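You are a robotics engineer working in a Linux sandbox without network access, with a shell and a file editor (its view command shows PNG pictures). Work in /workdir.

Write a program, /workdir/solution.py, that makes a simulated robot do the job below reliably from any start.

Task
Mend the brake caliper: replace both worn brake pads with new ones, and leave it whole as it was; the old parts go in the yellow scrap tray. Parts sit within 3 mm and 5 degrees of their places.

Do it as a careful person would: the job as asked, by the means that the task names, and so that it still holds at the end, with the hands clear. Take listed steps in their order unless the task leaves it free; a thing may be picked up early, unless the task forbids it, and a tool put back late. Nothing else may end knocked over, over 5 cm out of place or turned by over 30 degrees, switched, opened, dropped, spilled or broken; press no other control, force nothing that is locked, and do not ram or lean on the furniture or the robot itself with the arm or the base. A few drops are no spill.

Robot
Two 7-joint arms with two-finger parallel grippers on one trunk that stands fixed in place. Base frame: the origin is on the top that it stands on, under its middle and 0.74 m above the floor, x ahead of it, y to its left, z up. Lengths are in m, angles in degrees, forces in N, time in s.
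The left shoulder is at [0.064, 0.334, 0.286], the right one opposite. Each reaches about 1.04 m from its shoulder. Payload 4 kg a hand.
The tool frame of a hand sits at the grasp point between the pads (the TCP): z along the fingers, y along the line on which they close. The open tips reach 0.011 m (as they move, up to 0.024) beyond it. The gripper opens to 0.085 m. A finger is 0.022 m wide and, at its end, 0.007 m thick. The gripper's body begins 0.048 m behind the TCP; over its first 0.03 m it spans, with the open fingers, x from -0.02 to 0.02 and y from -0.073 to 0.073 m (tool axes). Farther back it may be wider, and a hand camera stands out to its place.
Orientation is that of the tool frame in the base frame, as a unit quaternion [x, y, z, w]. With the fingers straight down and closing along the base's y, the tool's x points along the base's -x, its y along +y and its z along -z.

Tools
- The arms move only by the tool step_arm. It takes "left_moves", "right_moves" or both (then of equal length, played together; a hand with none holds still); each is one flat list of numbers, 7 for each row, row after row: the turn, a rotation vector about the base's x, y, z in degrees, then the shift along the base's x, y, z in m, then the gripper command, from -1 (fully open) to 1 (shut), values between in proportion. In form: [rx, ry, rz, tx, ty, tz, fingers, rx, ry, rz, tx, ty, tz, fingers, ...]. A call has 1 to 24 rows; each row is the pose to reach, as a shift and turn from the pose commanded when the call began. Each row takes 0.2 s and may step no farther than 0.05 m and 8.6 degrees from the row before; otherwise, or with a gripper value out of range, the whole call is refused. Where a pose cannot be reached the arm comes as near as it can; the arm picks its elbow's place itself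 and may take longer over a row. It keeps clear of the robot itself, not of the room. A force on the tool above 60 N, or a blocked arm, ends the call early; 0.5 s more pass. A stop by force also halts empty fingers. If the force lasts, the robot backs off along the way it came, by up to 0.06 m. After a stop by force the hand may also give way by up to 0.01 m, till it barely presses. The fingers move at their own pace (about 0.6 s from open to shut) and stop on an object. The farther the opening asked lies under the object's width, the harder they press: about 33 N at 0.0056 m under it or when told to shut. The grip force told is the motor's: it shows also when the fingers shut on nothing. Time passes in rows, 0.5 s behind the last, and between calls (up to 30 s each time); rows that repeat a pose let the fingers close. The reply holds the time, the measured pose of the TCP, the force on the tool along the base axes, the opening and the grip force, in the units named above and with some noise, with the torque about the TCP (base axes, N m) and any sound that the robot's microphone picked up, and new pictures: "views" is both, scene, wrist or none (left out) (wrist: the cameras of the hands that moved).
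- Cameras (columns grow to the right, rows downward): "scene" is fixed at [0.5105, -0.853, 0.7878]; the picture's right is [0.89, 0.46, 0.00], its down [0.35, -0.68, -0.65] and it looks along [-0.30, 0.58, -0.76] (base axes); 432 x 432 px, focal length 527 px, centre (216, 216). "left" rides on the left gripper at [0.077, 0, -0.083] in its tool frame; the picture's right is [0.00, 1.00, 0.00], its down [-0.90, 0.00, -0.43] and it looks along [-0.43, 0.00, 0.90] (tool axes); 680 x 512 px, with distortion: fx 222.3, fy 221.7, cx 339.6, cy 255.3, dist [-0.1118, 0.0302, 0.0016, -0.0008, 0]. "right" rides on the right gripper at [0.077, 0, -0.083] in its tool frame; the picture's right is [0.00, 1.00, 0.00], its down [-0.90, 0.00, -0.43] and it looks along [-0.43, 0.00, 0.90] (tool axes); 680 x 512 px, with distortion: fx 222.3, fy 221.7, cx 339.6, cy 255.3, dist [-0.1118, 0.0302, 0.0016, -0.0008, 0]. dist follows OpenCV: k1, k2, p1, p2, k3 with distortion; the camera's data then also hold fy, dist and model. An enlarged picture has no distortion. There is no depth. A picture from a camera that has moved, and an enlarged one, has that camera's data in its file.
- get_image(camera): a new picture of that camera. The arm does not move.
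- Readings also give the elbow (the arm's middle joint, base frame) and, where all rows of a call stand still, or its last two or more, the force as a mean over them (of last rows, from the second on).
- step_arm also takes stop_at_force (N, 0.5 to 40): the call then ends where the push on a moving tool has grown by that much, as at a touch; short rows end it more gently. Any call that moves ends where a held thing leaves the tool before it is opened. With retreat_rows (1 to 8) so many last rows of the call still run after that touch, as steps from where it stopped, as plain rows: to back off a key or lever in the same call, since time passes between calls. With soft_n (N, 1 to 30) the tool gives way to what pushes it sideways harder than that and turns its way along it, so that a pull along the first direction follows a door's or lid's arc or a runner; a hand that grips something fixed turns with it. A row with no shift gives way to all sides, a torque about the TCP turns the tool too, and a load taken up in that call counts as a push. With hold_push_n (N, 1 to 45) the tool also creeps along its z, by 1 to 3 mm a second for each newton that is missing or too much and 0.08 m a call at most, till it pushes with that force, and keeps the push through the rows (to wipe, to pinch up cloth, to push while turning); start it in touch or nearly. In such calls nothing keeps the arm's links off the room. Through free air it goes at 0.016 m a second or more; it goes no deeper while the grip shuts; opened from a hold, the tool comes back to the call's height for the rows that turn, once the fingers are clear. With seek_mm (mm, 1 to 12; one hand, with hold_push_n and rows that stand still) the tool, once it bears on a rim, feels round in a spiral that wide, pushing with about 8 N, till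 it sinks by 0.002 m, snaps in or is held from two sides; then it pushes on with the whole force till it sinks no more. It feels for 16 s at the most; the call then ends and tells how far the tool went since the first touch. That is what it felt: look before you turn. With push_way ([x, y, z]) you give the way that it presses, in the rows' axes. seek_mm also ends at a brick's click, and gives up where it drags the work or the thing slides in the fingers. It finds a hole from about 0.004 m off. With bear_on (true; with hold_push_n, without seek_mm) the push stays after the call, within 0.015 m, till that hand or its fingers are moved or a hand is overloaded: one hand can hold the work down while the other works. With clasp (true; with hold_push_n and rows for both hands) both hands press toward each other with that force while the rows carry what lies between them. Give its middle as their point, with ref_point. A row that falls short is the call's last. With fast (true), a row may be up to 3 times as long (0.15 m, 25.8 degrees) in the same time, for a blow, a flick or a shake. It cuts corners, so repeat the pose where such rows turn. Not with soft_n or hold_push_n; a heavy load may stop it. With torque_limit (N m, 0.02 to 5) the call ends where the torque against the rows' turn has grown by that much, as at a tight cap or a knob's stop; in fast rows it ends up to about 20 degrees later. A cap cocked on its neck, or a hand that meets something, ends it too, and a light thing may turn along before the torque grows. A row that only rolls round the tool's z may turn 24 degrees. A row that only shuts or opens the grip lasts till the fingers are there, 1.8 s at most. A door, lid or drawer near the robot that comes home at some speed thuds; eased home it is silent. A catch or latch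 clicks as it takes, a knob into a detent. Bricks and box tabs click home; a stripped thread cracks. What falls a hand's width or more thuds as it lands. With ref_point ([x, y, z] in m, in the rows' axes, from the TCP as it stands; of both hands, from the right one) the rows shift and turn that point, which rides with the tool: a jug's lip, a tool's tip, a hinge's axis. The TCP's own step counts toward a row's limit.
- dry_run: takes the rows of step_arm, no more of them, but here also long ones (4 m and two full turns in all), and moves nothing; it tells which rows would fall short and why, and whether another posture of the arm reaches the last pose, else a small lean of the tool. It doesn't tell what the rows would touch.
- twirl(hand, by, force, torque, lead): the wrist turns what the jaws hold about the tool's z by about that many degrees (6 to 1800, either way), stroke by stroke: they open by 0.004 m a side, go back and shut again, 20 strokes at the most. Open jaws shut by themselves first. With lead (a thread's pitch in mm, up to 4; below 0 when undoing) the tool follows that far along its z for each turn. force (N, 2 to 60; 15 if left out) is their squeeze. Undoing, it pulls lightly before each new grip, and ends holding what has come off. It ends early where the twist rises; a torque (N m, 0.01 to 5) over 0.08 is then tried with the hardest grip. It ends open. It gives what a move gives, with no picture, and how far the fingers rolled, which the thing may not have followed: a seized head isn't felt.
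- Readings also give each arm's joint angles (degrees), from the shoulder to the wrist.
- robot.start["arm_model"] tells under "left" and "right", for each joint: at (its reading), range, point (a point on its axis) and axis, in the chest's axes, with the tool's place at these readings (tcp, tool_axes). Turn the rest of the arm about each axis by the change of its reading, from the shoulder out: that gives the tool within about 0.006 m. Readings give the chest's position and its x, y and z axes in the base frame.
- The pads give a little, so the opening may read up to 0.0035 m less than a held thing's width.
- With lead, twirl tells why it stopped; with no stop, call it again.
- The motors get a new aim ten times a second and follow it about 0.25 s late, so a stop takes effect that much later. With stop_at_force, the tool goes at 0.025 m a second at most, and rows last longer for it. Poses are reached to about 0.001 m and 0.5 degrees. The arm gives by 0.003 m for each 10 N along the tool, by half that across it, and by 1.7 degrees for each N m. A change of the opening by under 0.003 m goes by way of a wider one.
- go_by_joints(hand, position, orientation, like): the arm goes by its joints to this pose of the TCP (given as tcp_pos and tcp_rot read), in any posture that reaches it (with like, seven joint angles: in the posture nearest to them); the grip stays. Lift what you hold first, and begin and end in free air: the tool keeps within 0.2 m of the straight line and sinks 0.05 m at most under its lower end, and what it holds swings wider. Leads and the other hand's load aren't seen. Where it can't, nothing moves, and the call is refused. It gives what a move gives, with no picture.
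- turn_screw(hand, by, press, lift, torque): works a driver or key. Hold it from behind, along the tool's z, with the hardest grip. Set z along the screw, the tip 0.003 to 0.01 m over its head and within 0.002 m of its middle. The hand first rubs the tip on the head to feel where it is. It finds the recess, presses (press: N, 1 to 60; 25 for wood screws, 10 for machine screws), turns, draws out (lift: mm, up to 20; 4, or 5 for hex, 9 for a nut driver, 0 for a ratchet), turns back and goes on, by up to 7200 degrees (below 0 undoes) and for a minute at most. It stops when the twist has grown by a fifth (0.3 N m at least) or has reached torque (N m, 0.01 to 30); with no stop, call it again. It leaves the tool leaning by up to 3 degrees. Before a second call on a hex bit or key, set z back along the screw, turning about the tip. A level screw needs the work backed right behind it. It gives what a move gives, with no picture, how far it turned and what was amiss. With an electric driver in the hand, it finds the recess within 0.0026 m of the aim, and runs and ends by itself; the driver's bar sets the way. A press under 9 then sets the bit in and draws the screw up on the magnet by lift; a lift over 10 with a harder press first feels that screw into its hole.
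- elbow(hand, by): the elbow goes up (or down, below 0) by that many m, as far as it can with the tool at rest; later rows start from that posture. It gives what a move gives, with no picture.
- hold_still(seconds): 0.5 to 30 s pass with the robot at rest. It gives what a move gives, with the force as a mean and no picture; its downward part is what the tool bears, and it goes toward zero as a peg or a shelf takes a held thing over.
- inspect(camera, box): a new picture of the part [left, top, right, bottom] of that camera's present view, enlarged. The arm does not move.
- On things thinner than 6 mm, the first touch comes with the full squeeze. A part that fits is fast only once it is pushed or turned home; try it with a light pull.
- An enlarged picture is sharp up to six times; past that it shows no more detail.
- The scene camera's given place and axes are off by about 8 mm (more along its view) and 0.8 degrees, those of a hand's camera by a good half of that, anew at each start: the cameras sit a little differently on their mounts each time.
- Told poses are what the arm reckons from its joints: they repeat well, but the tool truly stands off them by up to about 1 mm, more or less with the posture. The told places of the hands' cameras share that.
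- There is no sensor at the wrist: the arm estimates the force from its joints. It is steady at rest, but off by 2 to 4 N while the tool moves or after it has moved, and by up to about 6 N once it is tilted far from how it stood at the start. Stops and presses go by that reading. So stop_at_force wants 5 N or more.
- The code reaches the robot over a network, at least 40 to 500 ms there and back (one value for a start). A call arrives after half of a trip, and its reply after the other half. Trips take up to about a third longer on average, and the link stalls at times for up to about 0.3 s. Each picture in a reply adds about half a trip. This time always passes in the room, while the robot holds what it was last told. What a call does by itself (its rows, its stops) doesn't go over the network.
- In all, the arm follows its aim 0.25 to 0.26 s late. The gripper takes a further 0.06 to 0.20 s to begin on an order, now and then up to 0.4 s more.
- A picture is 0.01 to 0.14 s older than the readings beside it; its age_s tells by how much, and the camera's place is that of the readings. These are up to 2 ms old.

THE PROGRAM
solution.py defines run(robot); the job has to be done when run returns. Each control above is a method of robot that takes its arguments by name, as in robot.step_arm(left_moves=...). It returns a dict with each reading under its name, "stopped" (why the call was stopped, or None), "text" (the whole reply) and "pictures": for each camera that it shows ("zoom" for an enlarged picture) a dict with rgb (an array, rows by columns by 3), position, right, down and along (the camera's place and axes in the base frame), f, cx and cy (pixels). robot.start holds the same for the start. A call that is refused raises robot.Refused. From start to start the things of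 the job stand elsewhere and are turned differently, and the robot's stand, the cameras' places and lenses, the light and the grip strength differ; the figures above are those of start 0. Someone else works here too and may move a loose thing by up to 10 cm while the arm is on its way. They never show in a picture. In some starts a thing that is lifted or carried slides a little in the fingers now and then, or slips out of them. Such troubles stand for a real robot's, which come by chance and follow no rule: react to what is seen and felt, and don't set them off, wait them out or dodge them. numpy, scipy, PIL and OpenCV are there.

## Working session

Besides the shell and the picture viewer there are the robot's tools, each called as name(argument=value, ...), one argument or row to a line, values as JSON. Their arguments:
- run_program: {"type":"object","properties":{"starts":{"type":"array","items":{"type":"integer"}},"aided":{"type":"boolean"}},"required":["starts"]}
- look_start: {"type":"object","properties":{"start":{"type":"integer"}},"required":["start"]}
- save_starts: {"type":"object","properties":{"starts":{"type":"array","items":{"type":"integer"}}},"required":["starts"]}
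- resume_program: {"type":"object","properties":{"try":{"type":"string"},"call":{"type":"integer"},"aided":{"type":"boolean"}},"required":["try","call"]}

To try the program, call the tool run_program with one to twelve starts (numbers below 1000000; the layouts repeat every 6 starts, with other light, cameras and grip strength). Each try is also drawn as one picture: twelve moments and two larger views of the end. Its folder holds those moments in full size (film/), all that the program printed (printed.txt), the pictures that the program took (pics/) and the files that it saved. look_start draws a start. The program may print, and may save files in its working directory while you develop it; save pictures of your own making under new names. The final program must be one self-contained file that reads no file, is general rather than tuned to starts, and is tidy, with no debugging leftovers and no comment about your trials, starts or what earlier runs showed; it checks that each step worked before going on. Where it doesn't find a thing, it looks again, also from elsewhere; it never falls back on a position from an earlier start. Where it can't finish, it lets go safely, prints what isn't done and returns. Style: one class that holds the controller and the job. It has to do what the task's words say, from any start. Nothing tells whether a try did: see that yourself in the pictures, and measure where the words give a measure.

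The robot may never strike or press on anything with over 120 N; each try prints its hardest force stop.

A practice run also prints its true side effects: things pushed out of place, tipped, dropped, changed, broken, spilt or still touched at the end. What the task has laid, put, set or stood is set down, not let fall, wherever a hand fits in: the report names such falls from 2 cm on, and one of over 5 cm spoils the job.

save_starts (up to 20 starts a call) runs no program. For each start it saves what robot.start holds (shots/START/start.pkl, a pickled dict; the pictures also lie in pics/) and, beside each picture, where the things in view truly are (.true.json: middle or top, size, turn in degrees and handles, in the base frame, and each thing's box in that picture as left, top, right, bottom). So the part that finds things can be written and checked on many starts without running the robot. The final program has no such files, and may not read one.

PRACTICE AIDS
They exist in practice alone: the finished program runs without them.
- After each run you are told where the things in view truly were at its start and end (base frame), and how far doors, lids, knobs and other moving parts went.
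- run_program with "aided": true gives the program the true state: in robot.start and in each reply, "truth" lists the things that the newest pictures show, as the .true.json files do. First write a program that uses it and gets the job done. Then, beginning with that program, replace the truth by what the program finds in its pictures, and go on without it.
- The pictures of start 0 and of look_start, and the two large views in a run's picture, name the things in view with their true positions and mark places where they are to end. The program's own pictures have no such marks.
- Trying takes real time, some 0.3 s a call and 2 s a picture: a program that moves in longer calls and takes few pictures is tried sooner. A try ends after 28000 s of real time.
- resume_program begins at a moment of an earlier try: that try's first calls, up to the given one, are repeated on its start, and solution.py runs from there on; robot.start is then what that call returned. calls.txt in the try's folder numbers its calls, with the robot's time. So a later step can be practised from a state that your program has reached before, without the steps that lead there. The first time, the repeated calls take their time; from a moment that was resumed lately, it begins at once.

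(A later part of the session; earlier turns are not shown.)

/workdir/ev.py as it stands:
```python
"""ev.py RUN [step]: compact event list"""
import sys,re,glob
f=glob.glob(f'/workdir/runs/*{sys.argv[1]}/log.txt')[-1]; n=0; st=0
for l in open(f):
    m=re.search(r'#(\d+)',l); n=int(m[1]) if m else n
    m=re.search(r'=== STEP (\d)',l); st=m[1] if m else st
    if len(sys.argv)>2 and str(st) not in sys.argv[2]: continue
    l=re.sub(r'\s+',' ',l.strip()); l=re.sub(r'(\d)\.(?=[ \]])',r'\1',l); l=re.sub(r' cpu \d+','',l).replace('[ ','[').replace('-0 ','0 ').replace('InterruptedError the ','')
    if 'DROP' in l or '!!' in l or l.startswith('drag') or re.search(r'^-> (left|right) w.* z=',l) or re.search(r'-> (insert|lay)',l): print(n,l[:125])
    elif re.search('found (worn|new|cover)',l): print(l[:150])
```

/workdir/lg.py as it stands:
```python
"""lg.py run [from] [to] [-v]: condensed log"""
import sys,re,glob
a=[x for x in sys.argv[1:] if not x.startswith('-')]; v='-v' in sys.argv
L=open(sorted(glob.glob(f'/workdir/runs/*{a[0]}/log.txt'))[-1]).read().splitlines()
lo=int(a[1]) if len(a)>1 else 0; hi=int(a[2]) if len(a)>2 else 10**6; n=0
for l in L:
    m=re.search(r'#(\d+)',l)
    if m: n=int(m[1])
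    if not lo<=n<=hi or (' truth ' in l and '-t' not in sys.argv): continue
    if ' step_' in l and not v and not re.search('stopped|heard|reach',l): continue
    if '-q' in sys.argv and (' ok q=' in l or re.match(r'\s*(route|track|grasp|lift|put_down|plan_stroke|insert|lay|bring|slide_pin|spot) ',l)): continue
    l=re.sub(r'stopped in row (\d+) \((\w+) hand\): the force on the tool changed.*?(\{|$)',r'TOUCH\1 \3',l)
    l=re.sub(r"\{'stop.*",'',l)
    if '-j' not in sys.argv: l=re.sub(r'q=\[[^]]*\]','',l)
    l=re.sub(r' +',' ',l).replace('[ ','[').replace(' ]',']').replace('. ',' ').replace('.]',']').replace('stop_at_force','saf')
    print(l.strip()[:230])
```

```bash
cd /workdir && python3 lg.py 031_start114 324 334 -v 2>/dev/null | grep -v refine | cut -c1-100; python3 lg.py 031_start114 424 436 -v 2>/dev/null | grep -v refine | cut -c1-100; for s in 112 113 116; do echo $s; python3 ev.py 031_start$s 4 | grep -v slipping | cut -c1-105; done;  python3 ev.py 031_start115 3 | cut -c1-120
```

```text
#324 step_1 r t=639.1 p=[96 -166.3 26.6] F=[3.8 1.8 3.2] gap=22.0
lift right worn pad
#325 step_15 r t=642.8 p=[95.1 -166 95.9] F=[1.4 0.4 -1.8] gap=22.0 saf=25
route worn pad
-> right w=22 cost=6.0 held to scrap tray [30 40 7] up [0 100 0] z [-29 -42 -86] cpu 0
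put_down right worn pad
#327 step_5 r t=645.0 p=[187.5 -19.6 99.9] F=[-1.4 -1.1 0.5] gap=22.0
lay right worn pad
#329 step_13 r t=649.2 p=[187.2 -19.5 37.6] F=[1.5 1.1 0.4] gap=22.0 saf=10
#330 step_6 r t=651.4 p=[187.8 -18.9 30.2] F=[-0.4 0.2 1.7] gap=22.0 saf=6 TOUCH6
#331 step_1 r t=652.5 p=[187.8 -19 30.1] F=[-0.4 0.0 1.5] gap=31.2
#332 step_5 r t=654.2 p=[197 -4.5 60] F=[0.1 -1.7 1.3] gap=31.2
locate worn pad
#333 step_5 r t=655.9 p=[162.2 -67 168.3] F=[-0.7 0.8 -0.3] gap=31.2
#334 hold_0 r t=657.2 p=[161.8 -66.4 168.4] F=[-1.0 -0.1 -0.4] gap=31.2 seconds=0.5
#425 step_4 r t=827.0 p=[255.9 -299.8 181.3] F=[0.5 1.9 -1.4] gap=22.0 saf=15
#427 step_17 r t=831.9 p=[254.9 -299.2 165.3] F=[1.6 1.3 -0.4] gap=22.0 saf=7
#428 step_22 r t=837.2 p=[256.3 -299.4 127] F=[1.3 1.5 0.0] gap=22.0 saf=8 TOUCH22
#429 step_1 r t=838.4 p=[256.3 -299.4 127] F=[1.3 1.7 -0.4] gap=31.2
#430 step_5 r t=840.1 p=[288.9 -295.8 139.9] F=[1.0 1.7 -2.0] gap=31.2
=== STEP 5 after call 431: push the pins home
slide_pin pin
plan_stroke pin
-> right [-0 -17 18] z [0 9 -100] cost=0.5 0.0 cpu 0
grasp right pin
#432 step_3 r t=842.7 p=[288.6 -296 239.5] F=[0.7 1.3 -1.8] gap=20.0
#433 step_9 r t=845.2 p=[323.4 -313.4 184.5] F=[-0.3 -1.0 1.6] gap=20.0
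#434 step_9 r t=847.7 p=[323 -313 144.3] F=[1.5 0.4 2.2] gap=20.0 saf=15
#435 step_1 r t=848.6 p=[322.9 -313.1 144.2] F=[1.3 0.4 1.9] gap=20.0
112
204 -> right w=22 cost=0.3 z=[-34 2 -94] to caliper [0 9 60] up [0 0 100] z [-34 4 -94]
219 -> right w=22 cost=0.3 z=[26 -2 -97] to caliper [0 -9 60] up [0 0 100] z [-26 3 -97]
234 -> right w=22 cost=0.3 z=[-34 2 -94] to caliper [0 9 60] up [0 0 100] z [-34 4 -94]
241 ** DROP new pad from [259.4 -584 77 ]
#252 found new pad q=0.83 [225 -581 23] up [2 -92 -39] TRUE (225 -581 25 y84 t113) (170 -579 39 y87 t1)
253 -> right w=65 cost=2.5 z=[-78 10 -62] to bench [17 -670 44] up [0 71 -71] z [-75 43 -50]
273 -> right w=22 cost=6.0 z=[-38 -66 -64] to caliper [0 9 66] up [0 0 100] z [-64 7 -77]
300 -> right w=22 cost=0.3 z=[26 -2 -97] to caliper [0 -9 60] up [0 0 100] z [-26 3 -97]
309 ** DROP new pad from [170.9 -578.7 99.2]
318 -> right w=22 cost=0.3 z=[26 -1 -97] to caliper [0 -9 60] up [0 0 100] z [-26 3 -97]
113
284 -> left w=22 cost=0.3 z=[-26 -2 -97] to caliper [0 9 60] up [0 0 100] z [-25 4 -97]
294 ** DROP new pad from [211.9 248.9 161.3]
#308 found new pad q=0.92 [186 253 112] up [0 92 38] TRUE (187 253 113 y-98 t67) (201 542 39 y-86 t1)
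309 -> left w=22 cost=1.5 z=[-38 5 -92] to bench [285 114 7] up [0 100 0] z [0 0 -100]
328 -> left w=22 cost=1.8 z=[-32 -56 -77] to caliper [0 9 66] up [0 0 100] z [-75 11 -65]
350 -> left w=22 cost=1.5 z=[18 1 -98] to caliper [0 -9 60] up [0 0 100] z [-17 3 -99]
361 ** DROP new pad from [219.2 270 188.6]
#375 found new pad q=0.80 [310 312 -2] up [3 -100 0] TRUE (210 249 90 y-98 t2) (309 309 5 y48 t90)
376 -> left w=60 cost=4.0 z=[0 0 -100] to bench [320 310 2] up [0 -100 0] z [0 0 -100]
376 drag new pad
381 !! InterruptedError no hand can get at the new pad
#389 found new pad q=0.75 [308 325 -2] up [-7 -100 -2] TRUE (210 249 90 y-98 t2) (309 327 5 y48 t90)
390 -> left w=60 cost=4.0 z=[0 0 -100] to bench [320 310 2] up [0 -100 0] z [0 0 -100]
410 -> left w=22 cost=6.0 z=[29 -49 -82] to pad board [0 35 9] up [0 0 100] z [-82 -5 -57]
441 -> left w=22 cost=0.3 z=[-28 -2 -96] to caliper [0 -9 60] up [0 0 100] z [-25 4 -97]
116
192 -> left w=22 cost=0.3 z=[-26 0 -97] to caliper [0 9 60] up [0 0 100] z [-24 -10 -97]
202 ** DROP new pad from [199.6 475.7 139.5]
#216 found new pad q=0.94 [199 495 19] up [0 95 31] TRUE (200 494 22 y123 t72) (210 555 39 y-90 t1)
217 -> left w=65 cost=1.2 z=[-25 -16 -96] to bench [296 374 5] up [0 87 50] z [-8 4 -100]
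236 -> left w=22 cost=2.2 z=[-37 21 -91] to pad board [0 -50 9] up [0 0 100] z [-91 1 -42]
258 !! new pad is not seen where it should be
262 -> left w=22 cost=0.3 z=[-23 0 -97] to caliper [0 9 60] up [0 0 100] z [-24 -10 -97]
281 -> left w=22 cost=0.3 z=[26 0 -97] to caliper [0 -9 60] up [0 0 100] z [-24 -10 -97]
290 ** DROP new pad from [267.3 358.2 159.4]
#304 found new pad q=0.98 [312 388 5] up [1 100 4] TRUE (211 281 90 y-67 t1) (311 388 5 y162 t90)
305 -> left w=22 cost=1.8 z=[-22 -67 -71] to pad board [0 40 9] up [0 0 100] z [-71 0 -71]
330 -> left w=22 cost=0.3 z=[26 0 -97] to caliper [0 -9 60] up [0 0 100] z [-24 -10 -97]
113 -> left w=22 cost=0.8 z=[-42 6 -91] to scrap tray [-23 53 6] up [0 87 50] z [-50 -29 -82]
123 ** DROP worn pad from [213.6 219.1 179.8]
126 !! worn pad keeps slipping out of the fingers
#166 found worn pad q=0.82 [118 36 27] up [100 1 1] TRUE (123 33 32 y145 t90) (192 265 90 y82 t0)
167 -> right w=4 cost=3.8 z=[-19 -46 -87] to bench [82 -130 1] up [0 -71 71] z [-74 57 -35]
188 -> left w=22 cost=2.2 z=[0 0 -100] to scrap tray [-15 14 6] up [0 -100 0] z [0 0 -100]
209 -> left w=22 cost=0.3 z=[-42 6 -91] to scrap tray [-22 -27 6] up [0 -87 50] z [-49 -29 -82]
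220 ** DROP worn pad from [280.8 25.6 95.3]
223 !! worn pad keeps slipping out of the fingers
#231 found worn pad q=0.91 [296 28 1] up [-7 -94 -32] scrap tray TRUE (197 23 7 y29 t90) (297 28 7 y-65 t90)
```

```bash
cd /workdir && printf 'def run(robot):\n    robot.hold_still(seconds=1)\n' > solution.py
```

```text
(no output)
```

resume_program(
  try="031_start114",
  call=256,
)

```text
start 114: the program ran to its end; ended at 507 s after 1 calls; force stops 0; side effects: none; picture: runs/032_start114/film.png
truly, at the start (base frame, m): brake caliper middle [0.228, -0.302, 0.056], turned 95.0 degrees; new brake pad middle [0.249, -0.607, 0.039], turned 80.0 degrees; new brake pad middle [0.16, -0.592, 0.039], turned 80.0 degrees; pad pin middle [0.241, -0.322, 0.098], turned 95.0 degrees; pad pin middle [0.237, -0.28, 0.098], turned 95.0 degrees; dust cover middle [0.228, -0.302, 0.116], turned 95.0 degrees; yellow scrap tray top [0.233, -0.022, 0.004], turned 57.0 degrees; brake pad board middle [0.197, -0.598, 0.016], turned 80.0 degrees; yellow scrap tray middle [0.233, -0.022, 0.02], turned 57.0 degrees
truly, at the end (base frame, m): brake caliper middle [0.228, -0.302, 0.056], turned 95.0 degrees; new brake pad middle [0.249, -0.607, 0.039], turned 80.0 degrees; new brake pad middle [0.16, -0.592, 0.039], turned 80.0 degrees; pad pin middle [0.281, -0.318, 0.096], turned 95.0 degrees; pad pin middle [0.276, -0.277, 0.096], turned 94.0 degrees; dust cover middle [0.08, 0.1, 0.01], turned -30.0 degrees; worn brake pad middle [0.265, -0.043, 0.007], turned 56.0 degrees; worn brake pad middle [0.237, -0.301, 0.09], turned -85.0 degrees; yellow scrap tray top [0.233, -0.022, 0.004], turned 57.0 degrees; yellow scrap tray middle [0.233, -0.022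, 0.02], turned 57.0 degrees; brake caliper leaflet middle [-0.111, -0.285, 0.133], turned 90.0 degrees
```

resume_program(
  try="031_start114",
  call=407,
)

```text
start 114: the program ran to its end; ended at 800 s after 1 calls; force stops 0; side effects: brk pad was dropped, not set down; brk worn was dropped, not set down; brk pad was dropped, not set down; picture: runs/033_start114/film.png
truly, at the start (base frame, m): brake caliper middle [0.228, -0.302, 0.056], turned 95.0 degrees; new brake pad middle [0.249, -0.607, 0.039], turned 80.0 degrees; new brake pad middle [0.16, -0.592, 0.039], turned 80.0 degrees; pad pin middle [0.241, -0.322, 0.098], turned 95.0 degrees; pad pin middle [0.237, -0.28, 0.098], turned 95.0 degrees; dust cover middle [0.228, -0.302, 0.116], turned 95.0 degrees; yellow scrap tray top [0.233, -0.022, 0.004], turned 57.0 degrees; brake pad board middle [0.197, -0.598, 0.016], turned 80.0 degrees; yellow scrap tray middle [0.233, -0.022, 0.02], turned 57.0 degrees
truly, at the end (base frame, m): brake caliper middle [0.228, -0.302, 0.056], turned 95.0 degrees; new brake pad middle [0.221, -0.302, 0.09], turned 96.0 degrees; new brake pad middle [0.321, -0.44, 0.005], turned -30.0 degrees; pad pin middle [0.281, -0.318, 0.096], turned 95.0 degrees; pad pin middle [0.276, -0.276, 0.096], turned 94.0 degrees; dust cover middle [0.08, 0.1, 0.01], turned -30.0 degrees; worn brake pad middle [0.265, -0.043, 0.007], turned 56.0 degrees; worn brake pad middle [0.201, 0.0, 0.007], turned -34.0 degrees; yellow scrap tray top [0.233, -0.022, 0.004], turned 57.0 degrees; brake pad board middle [0.197, -0.598, 0.016], turned 80.0 degrees; brake caliper leaflet middle [-0.111, -0.285, 0.133], turned 90.0 degrees; yellow scrap tray middle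 [0.233, -0.022, 0.02], turned 57.0 degrees
```

```bash
cd /workdir && ls && wc -l src/* && cat build.py
```

```text
__pycache__
build.py
dbg.py
devjob.py
devtail.py
ed.py
ev.py
hook_drop.py
job.py
kin.py
lg.py
mont.py
off.py
pics
runs
shots
sm.py
solution.py
src
st.py
start0
tmp
xlib.py
   86 src/00_head.py
  147 src/10_models.py
   97 src/15_arms.py
  393 src/20_vision.py
  111 src/30_kinds.py
  823 src/40_job.py
 1657 total
"""build.py [final] [key=value ...]: job.py from src/; solution.py = job.py (+ dev harness unless final)"""
import glob,sys,ast
text='\n\n\n'.join(open(f).read().strip('\n') for f in sorted(glob.glob('/workdir/src/*.py')))+'\n'
def val(v):
    try: return ast.literal_eval(v)
    except Exception: return v
cfg={a.split('=')[0]:val(a.split('=',1)[1]) for a in sys.argv[1:] if '=' in a}
dev=text+'\n\n'+open('/workdir/devtail.py').read().replace('__CFG__',repr(cfg))
open('/workdir/job.py','w').write(text); open('/workdir/devjob.py','w').write(dev)
open('/workdir/solution.py','w').write(text if 'final' in sys.argv else dev)
```

```bash
cd /workdir && python3 build.py final && wc -l solution.py && cat hook_drop.py && ls runs | tail -30
```

```text
1667 solution.py
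def hook(job):
    """starts 100..999: every carried part is let fall once per step, at a random row of its carry"""
    import re
    m = re.search(r'start(\d+)', _os.getcwd()); _log('cwd', _os.getcwd())
    if not m or not 100 <= int(m[1]) < 1000: return
    _CFG['limit'] = 2500
    rng = np.random.default_rng(int(m[1])); plan = {}; proxy = job.robot; real = proxy.step_arm
    def step_arm(**kw):
        side = 'left' if 'left_moves' in kw else 'right'; hand = job.hands[HANDS.index(side)]; load = job.load_of(hand)
        rows = np.reshape(kw[side + '_moves'], (-1, 7))
        if load and _CFG['step'] in _CFG.get('dropsteps', (1, 3, 4, 6)):
            key = id(load), _CFG['step']
            n = plan.setdefault(key, int(rng.integers(12, 44)))
            if 0 <= n < len(rows):
                plan[key] = -1
                rows = np.concatenate([rows, rows[-1:], rows[-1:]])[:n + 2]; rows = np.concatenate([rows, rows[-1:], rows[-1:]])
                rows[n:, 6] = 1 - 2 * min(load.grip.width + 0.005, 0.085) / 0.085
                _log('** DROP', load.kind.name, 'from', centre_of(load) * 1e3 + rows[n, 3:6] * 1e3)
                real(**{side + '_moves': rows[:24].ravel().tolist()})
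                return real(**{side + '_moves': [0, 0, 0, 0, 0, 0, 1]})
            if n >= 0: plan[key] = n - len(rows)
        return real(**kw)
    proxy.step_arm = step_arm
028_start36
028_start37
028_start38
028_start39
028_start40
028_start41
028_start42
028_start43
029_start38
029_start44
029_start45
029_start46
029_start47
029_start48
029_start49
029_start50
029_start51
029_start52
029_start53
029_start55
030_start55
031_start112
031_start113
031_start114
031_start115
031_start116
031_start117
031_start53
032_start114
033_start114
```

```bash
cd /workdir && cat src/00_head.py src/10_models.py src/15_arms.py
```

```text
"""Replace both brake pads of the caliper.

The cover is set aside, both pins are drawn back until they rest in the front wall alone, the worn
pads are laid in the scrap tray, the new ones are set in with their linings facing each other, and
pins and cover are pushed home. Every thing is found by fitting a solid model of it to the hand
cameras' pictures, and every move is planned against a model of the arms and the bench.

Lengths are in metres and angles in degrees unless a name or a note says otherwise. A pose is a
4 x 4 matrix in the base frame.
"""
from contextlib import contextmanager
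from functools import lru_cache
from itertools import chain, islice, product
from types import SimpleNamespace as Record

import cv2
import numpy as np
from scipy import ndimage
from scipy.optimize import least_squares
from scipy.spatial import ConvexHull
from scipy.spatial.transform import Rotation

MM = 0.001
HANDS = ("left", "right")
UP = np.array([0.0, 0.0, 1.0])


# ---------------------------------------------------------------------------------------- poses

def shift(x=0.0, y=0.0, z=0.0):
    pose = np.eye(4)
    pose[:3, 3] = x, y, z
    return pose


def turn(axis, degrees):
    i, j = {"x": (1, 2), "y": (2, 0), "z": (0, 1)}[axis]
    cos, sin = np.cos(np.radians(degrees)), np.sin(np.radians(degrees))
    pose = np.eye(4)
    pose[i, i], pose[i, j], pose[j, i], pose[j, j] = cos, -sin, sin, cos
    return pose


def twist(values):
    """The pose for a shift and a rotation vector, six numbers in all."""
    pose = shift(*values[:3])
    pose[:3, :3] = cv2.Rodrigues(np.radians(values[3:6]))[0]
    return pose


def invert(pose):
    inverse = np.eye(4)
    inverse[:3, :3] = pose[:3, :3].T
    inverse[:3, 3] = -pose[:3, :3].T @ pose[:3, 3]
    return inverse


def apply(pose, points):
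    return np.asarray(points, float) @ pose[:3, :3].T + pose[:3, 3]


def difference(start, end):
    """Shift and rotation vector, both in base axes, that lead from one pose to another."""
    rotation = Rotation.from_matrix(end[:3, :3] @ start[:3, :3].T)
    return end[:3, 3] - start[:3, 3], rotation.as_rotvec(degrees=True)


def distance(start, end):
    """How far two poses are apart: a length and an angle."""
    return tuple(float(np.linalg.norm(part)) for part in difference(start, end))


def displaced(pose, offset, rotation=(0.0, 0.0, 0.0)):
    """The pose, shifted and turned about its own origin in base axes."""
    result = twist([0, 0, 0, *rotation]) @ pose
    result[:3, 3] = pose[:3, 3] + offset
    return result


def raised(pose, height):
    return shift(z=height) @ pose


def between(start, end, share):
    offset, rotation = difference(start, end)
    return displaced(start, share * offset, share * rotation)
# --------------------------------------------------------------------------------- solid models

def solid(colour, corners_mm):
    """A convex solid with its face planes, and its edges with the two faces that meet there."""
    corners = np.array(corners_mm, float) * MM
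    hull = ConvexHull(corners)
    normals = hull.equations[:, :3]
    edges, faces = [], []
    for face, k in product(range(len(normals)), range(3)):
        other = hull.neighbors[face, k]
        if other > face and normals[face] @ normals[other] < 0.9999:
            edges.append(corners[np.delete(hull.simplices[face], k)])
            faces.append(normals[[face, other]])
    return Record(colour=colour, corners=corners, edges=np.array(edges), faces=np.array(faces),
                  planes=np.unique(hull.equations.round(7), axis=0))


def block(colour, x, y, z):
    return solid(colour, list(product(x, y, z)))


def rounded(a, b, radius, points=5):
    """Outline of the rectangle over the spans a and b, with so many points on each rounded corner."""
    return [(a[i] + (2 * i - 1) * radius * (np.cos(t) - 1), b[j] + (2 * j - 1) * radius * (np.sin(t) - 1))
            for i, j, t in product((0, 1), (0, 1), np.linspace(0, np.pi / 2, points))]


def prism(colour, outline_xz, y):
    return solid(colour, [(x, end, z) for (x, z), end in product(outline_xz, y)])


def rod(colour, x, y, z, radius):
    angles = np.radians(np.arange(0, 360, 15))
    return prism(colour, list(zip(x + radius * np.cos(angles), z + radius * np.sin(angles))), y)


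def caliper_model():
    """Origin on the bench, x along the slot, pin heads toward -y. Colourless parts only hide others."""
    side = [(x * (1.04 if z < 80 else 1), z) for x, z in rounded((-48.5, 48.5), (56, 106), 10)]
    parts = [block("blue", (-80, 80), (-60, 60), (0, 12.5)),
             prism("red", side, (-30, -12.1)), prism("red", side, (12.1, 30)),
             block("red", (-33.1, 33.1), (-12.1, 12.1), (56, 60)), block(None, (-45, 45), (-14, 20), (12, 56)),
             block(None, (-66, -48), (2, 24), (78, 98)), block(None, (48, 67), (10, 23), (84, 100))]
    for s in (1, -1):
        end = [(x, z) for x, z in side if x * s > 0] + [(33.1 * s, 56), (33.1 * s, 106)]
        parts += [prism("red", end, (-12.1, 12.1)),
                  rod(None, 0, (30 * s, 37.5 * s), 68, 21), block(None, (-49, 49), (13 * s, 35 * s), (50, 78)),
                  block("red", (33.3 * s, 36.1 * s), (-14.2, 14.2), (106, 111.8)),
                  block("grey", (30.1 * s, 33.1 * s), (-6.5, 6.5), (103, 104.1))]
    return parts


def pad_model(colour, lining):
    """Origin under the middle of the backing plate, tab up, lining toward -y."""
    return [block(colour, (-32.5, 32.5), (-2, 2), (0, 45.3)), block(colour, (-10.9, 10.9), (-2, 2), (45.3, 59.9)),
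            block("dark", (-28.1, 28.1), (-2 - lining, -2), (2, 30.6))]


def cover_model():
    """Origin in the middle of its open underside."""
    levels = [(0, 0), (18, 0), (19.4, 0.6), (20, 2)]
    return [solid("dark", [(x, y, z) for z, inset in levels
                           for x, y in rounded((inset - 39.5, 39.5 - inset), (inset - 18, 18 - inset), 2.2 - inset)])]


def walls(colour, outer, inner, z, y=0.0):
    """Four walls round a rectangle, given by half sizes, with its middle at y."""
    return [wall for s in (1, -1) for wall in (
        block(colour, (-outer[0], outer[0]), (y + s * inner[1], y + s * outer[1]), z),
        block(colour, (s * inner[0], s * outer[0]), (y - inner[1], y + inner[1]), z))]


def finger_reach(gap):
    """How far the fingertips stand beyond the TCP at an opening; the linkage swings them outward."""
    return np.sqrt(0.0575 ** 2 - (gap / 2 - 0.0057) ** 2) - 0.033


def finger_model(gap):
    """Both fingers as they look, in the tool frame."""
    half, tip = gap / 2 / MM, finger_reach(gap) / MM - 1
    face = [(x, z) for x, z in rounded((-10.95, 10.95), (tip - 37.4, tip), 4.7) if z > tip - 10]
    face += [(-10.95, tip - 37.4), (10.95, tip - 37.4)]
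    linkage = [(half + 1, tip - 38), (half + 13, tip - 37), (half + 34, tip - 43), (72, -80), (7, -80)]
    parts = [block(None, (-20, 20), (-40, 40), (-80, -47))]
    for s in (1, -1):
        parts += [prism("dark", face, (s * half, s * (half + 1.6))),
                  prism("grey", face, (s * (half + 1.6), s * (half + 6.6))),
                  block(None, (-8, 8), (s * (half + 7), s * (half + 14)), (tip - 40, tip - 5.5)),
                  solid(None, [(x, s * y, z) for x in (-14, 14) for y, z in linkage])]
    return parts


def pin_model():
    """Origin where head and shaft meet, head toward -y. The head's flat ends mirror what is around."""
    return [rod("mirror", 0, (-17, 0), 0, 5.5), rod("gold", 0, (-16.95, -0.05), 0, 5.8), rod("grey", 0, (0, 55), 0, 2.75)]


def board_model():
    """The board with its two holders for new pads."""
    return [block("pale", (-110, 110), (-140, 140), (8.5, 9)), block(None, (-110, 110), (-140, 140), (0, 8.5)),
            *(wall for y in (-52.3, 37.7) for wall in walls("wood", (37.4, 8.75), (33.45, 4.95), (9, 31), y))]


def tray_model():
    """A floor, and a wall that flares toward the rim."""
    rings = np.array([[(x, y, z) for x, y in rounded((inset - 85, 85 - inset), (inset - 100, 100 - inset), 11 - inset, 3)]
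                      for z, inset in ((0, 6), (4, 8.4), (40, 0), (40, 2.7))])
    order = np.argsort(np.arctan2(rings[0, :, 1], rings[0, :, 0]))
    pieces = [rings[:2], *(rings[:, pair] for pair in np.column_stack([order, np.roll(order, 1)]))]
    return [solid("yellow", piece.reshape(-1, 3)) for piece in pieces]


def leaflet_model():
    """A card that leans back, and the room that it takes up with its foot. Origin on the bench, print toward -y."""
    card = [(x, y, z) for x in (-210, 210) for y, z in ((-96, 2), (-93, 0), (55, 265), (58, 263))]
    return solid("pale", card), solid(None, card + [(-210, 97, 0), (210, 97, 0)])


def limb(start, end, radius):
    """A round bar between two points."""
    across = np.linalg.svd([np.subtract(end, start)])[2][1:]
    angles = np.radians(np.arange(0, 360, 22.5))
    ring = 1.01 * radius * np.column_stack([np.cos(angles), np.sin(angles)]) @ across
    return solid(None, np.concatenate([start + ring, end + ring]) / MM)


def corners_of(solids):
    return np.concatenate([part.corners for part in solids])


def middle_of(solids):
    corners = corners_of(solids)
    return (corners.min(axis=0) + corners.max(axis=0)) / 2


def radius_of(solids):
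    return np.linalg.norm(corners_of(solids) - middle_of(solids), axis=1).max()


def resting(solids, attitude, x=0.0, y=0.0, level=0.0):
    """The pose in which a model, turned to an attitude, rests on a level with its middle over (x, y)."""
    middle = apply(attitude, middle_of(solids))
    return shift(x - middle[0], y - middle[1], level - apply(attitude, corners_of(solids))[:, 2].min()) @ attitude


def all_round(attitudes, step):
    return [turn("z", yaw) @ attitude for attitude in attitudes for yaw in range(0, 360, step)]
# ----------------------------------------------------------------------------------------- arms

FULL_GAP, EMPTY_GAP = 0.085, 0.0015
SHOULDERS = {"left": np.array([0.06, 0.33, 0.286]), "right": np.array([0.06, -0.33, 0.286])}
UPPER_ARM, FOREARM, HAND_LENGTH = 0.4208, 0.3144, 0.3095
CAMERA_MOUNT = shift(0.0767, 0, -0.0829) @ turn("y", -25.5) @ turn("z", 90)
TRUNK = [*(limb((x, y, 0), (x, y, height), radius)
           for x, y, _ in SHOULDERS.values() for height, radius in ((0.15, 0.06), (0.336, 0.051))),
         limb((0, 0, 0), (0, 0, 0.1), 0.055), block(None, (-125, 70), (-30, 30), (85, 135)),
         limb((-0.06, 0, 0.1), (-0.15, 0, 0.8), 0.04)]

# A posture is six angles: those of the arm's joints but the third, which stays at zero so that the
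# elbow is upright. They count about the axes z, y, y, z, y, z of the stretched arm.
JOINT_RANGES = np.array([(-140, 140), (-60, 110), (15, 144), (-140, 140), (-114, 114), (-170, 170)])
JOINT_SIGNS = {"left": np.array([-1, 1, 1, 1, 1, 1]), "right": np.array([1, 1, 1, -1, 1, -1])}
EASY_POSTURE = np.array([0, 20, 100, 0, 45, 0])


def posture_for(side, poses, near=EASY_POSTURE):
    """The posture of an arm for each of the tool's poses, with the wrist turned as in the one given."""
    wrist = poses[..., :3, 3] - HAND_LENGTH * poses[..., :3, 2] - SHOULDERS[side]
    x, y, z = np.moveaxis(wrist, -1, 0)
    bend = np.arccos(np.clip((x * x + y * y + z * z - UPPER_ARM ** 2 - FOREARM ** 2) / (2 * UPPER_ARM * FOREARM), -1, 1))
    swing = np.arctan2(y, x)
    pitch = np.arctan2(np.hypot(x, y), z) - np.arctan2(FOREARM * np.sin(bend), UPPER_ARM + FOREARM * np.cos(bend))
    forearm = Rotation.from_euler("ZY", np.stack([swing, pitch + bend], axis=-1).reshape(-1, 2))
    rest = forearm.inv().as_matrix().reshape(*np.shape(x), 3, 3) @ poses[..., :3, :3]
    angles = np.degrees(np.stack([swing, pitch, bend, np.arctan2(rest[..., 1, 2], rest[..., 0, 2]),
                                  np.arccos(np.clip(rest[..., 2, 2], -1, 1)),
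                                  np.arctan2(-rest[..., 2, 1], rest[..., 2, 0])], axis=-1))
    both = np.array([angles, angles * [1, 1, 1, 1, -1, 1] + [0, 0, 0, 180, 0, 180]])
    change = (both - near + 180) % 360 - 180
    strain = np.abs(change[..., 3:5]).sum(axis=-1, keepdims=True)
    return near + np.where(strain[0] <= strain[1], change[0], change[1])


def pose_in(side, posture):
    """The tool's pose in a posture."""
    pose = shift(*SHOULDERS[side])
    for axis, angle, length in zip("zyyzyz", posture, (0, UPPER_ARM, FOREARM, 0, HAND_LENGTH, 0)):
        pose = pose @ turn(axis, angle) @ shift(z=length)
    return pose @ turn("z", 180)


def joint_reserve(postures):
    """How far the joint nearest to the end of its range is from it."""
    return np.minimum(postures - JOINT_RANGES[:, 0], JOINT_RANGES[:, 1] - postures).min(axis=-1)


def in_steps(poses, stride, angle=7.2):
    """Evenly spaced poses along the line through the given ones, from after the first to the last."""
    lengths = [max(np.divide(distance(a, b), (stride, angle))) + 1e-9 for a, b in zip(poses, poses[1:])]
    marks = np.concatenate([[0], np.cumsum(lengths)])
    stops = np.interp(np.linspace(0, marks[-1], int(np.ceil(marks[-1])) + 1), marks, np.arange(len(poses)))
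    return [between(poses[int(stop)], poses[int(stop) + 1], stop % 1) for stop in stops[1:-1]] + [poses[-1]]


def balls_in(spans_mm, radius, margin):
    """Rows of (x, y, z, radius) for balls that fill a box and stand out of it by a margin; all given in mm."""
    axes = []
    for span in spans_mm:
        room = max(np.ptp(span) / 2 - radius, 0)
        axes.append(np.mean(span) + np.linspace(-room, room, int(np.ceil(1.3 * room / radius)) + 1))
    return np.array(list(product(*axes, [radius + margin]))) * MM


@lru_cache
def hand_balls(opening, gap):
    """The hand at an opening, with the fingers as long as they are when closed to the gap."""
    half, tip = opening / 2 / MM, finger_reach(gap) / MM
    boxes = [((0, 0), (0, 0), (-320, -75), 38, 8), ((0, 0), (0, 0), (-310, -310), 55, 10),
             ((-62, -39), (-18, 18), (-107, -70), 10, 6), ((50, 86), (-14, 14), (-104, -77), 12, 7),
             ((30, 70), (-48, 48), (-160, -135), 14, 8), ((-20, 20), (-38, 38), (-86, -48), 19, 4)]
    for s in (1, -1):
        boxes += [((-11, 11), (s * half, s * (half + 7)), (tip - 37, tip), 3.5, 0.7),
                  ((-8, 8), (s * (half + 2), s * (half + 13.5)), (tip - 44, tip - 6), 5.5, 1),
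                  ((-14, 14), (s * (half + 4), s * (half + 34)), (tip - 68, tip - 40), 14, 4),
                  ((-18, 18), (s * (half / 4 + 27), s * (half / 4 + 63)), (-96, -48), 18, 4)]
        boxes += [((x, x), (s * y, s * y), (tip - 0.5, tip - 0.5), 0.5, 0.7)
                  for x, y in product((-10.5, 10.5), (half + 0.5, half + 6.5))]
    return np.concatenate([balls_in(box[:3], *box[3:]) for box in boxes])


def gauge(obstacles):
    """A function for the gap that balls leave to the bench and to (solid, pose) pairs, at each of some poses."""
    planes = [part.planes @ invert(pose) for part, pose in obstacles]
    firsts, planes = np.cumsum([0, *map(len, planes[:-1])]), np.concatenate(planes)

    def clearance(balls, poses):
        gaps = []
        for pose in poses:
            centres = apply(pose, balls[:, :3])
            outside = np.maximum.reduceat(centres @ planes[:, :3].T + planes[:, 3], firsts, axis=1).min(axis=1)
            gaps.append((np.minimum(outside, centres[:, 2]) - balls[:, 3]).min())
        return np.array(gaps)

    return clearance
```

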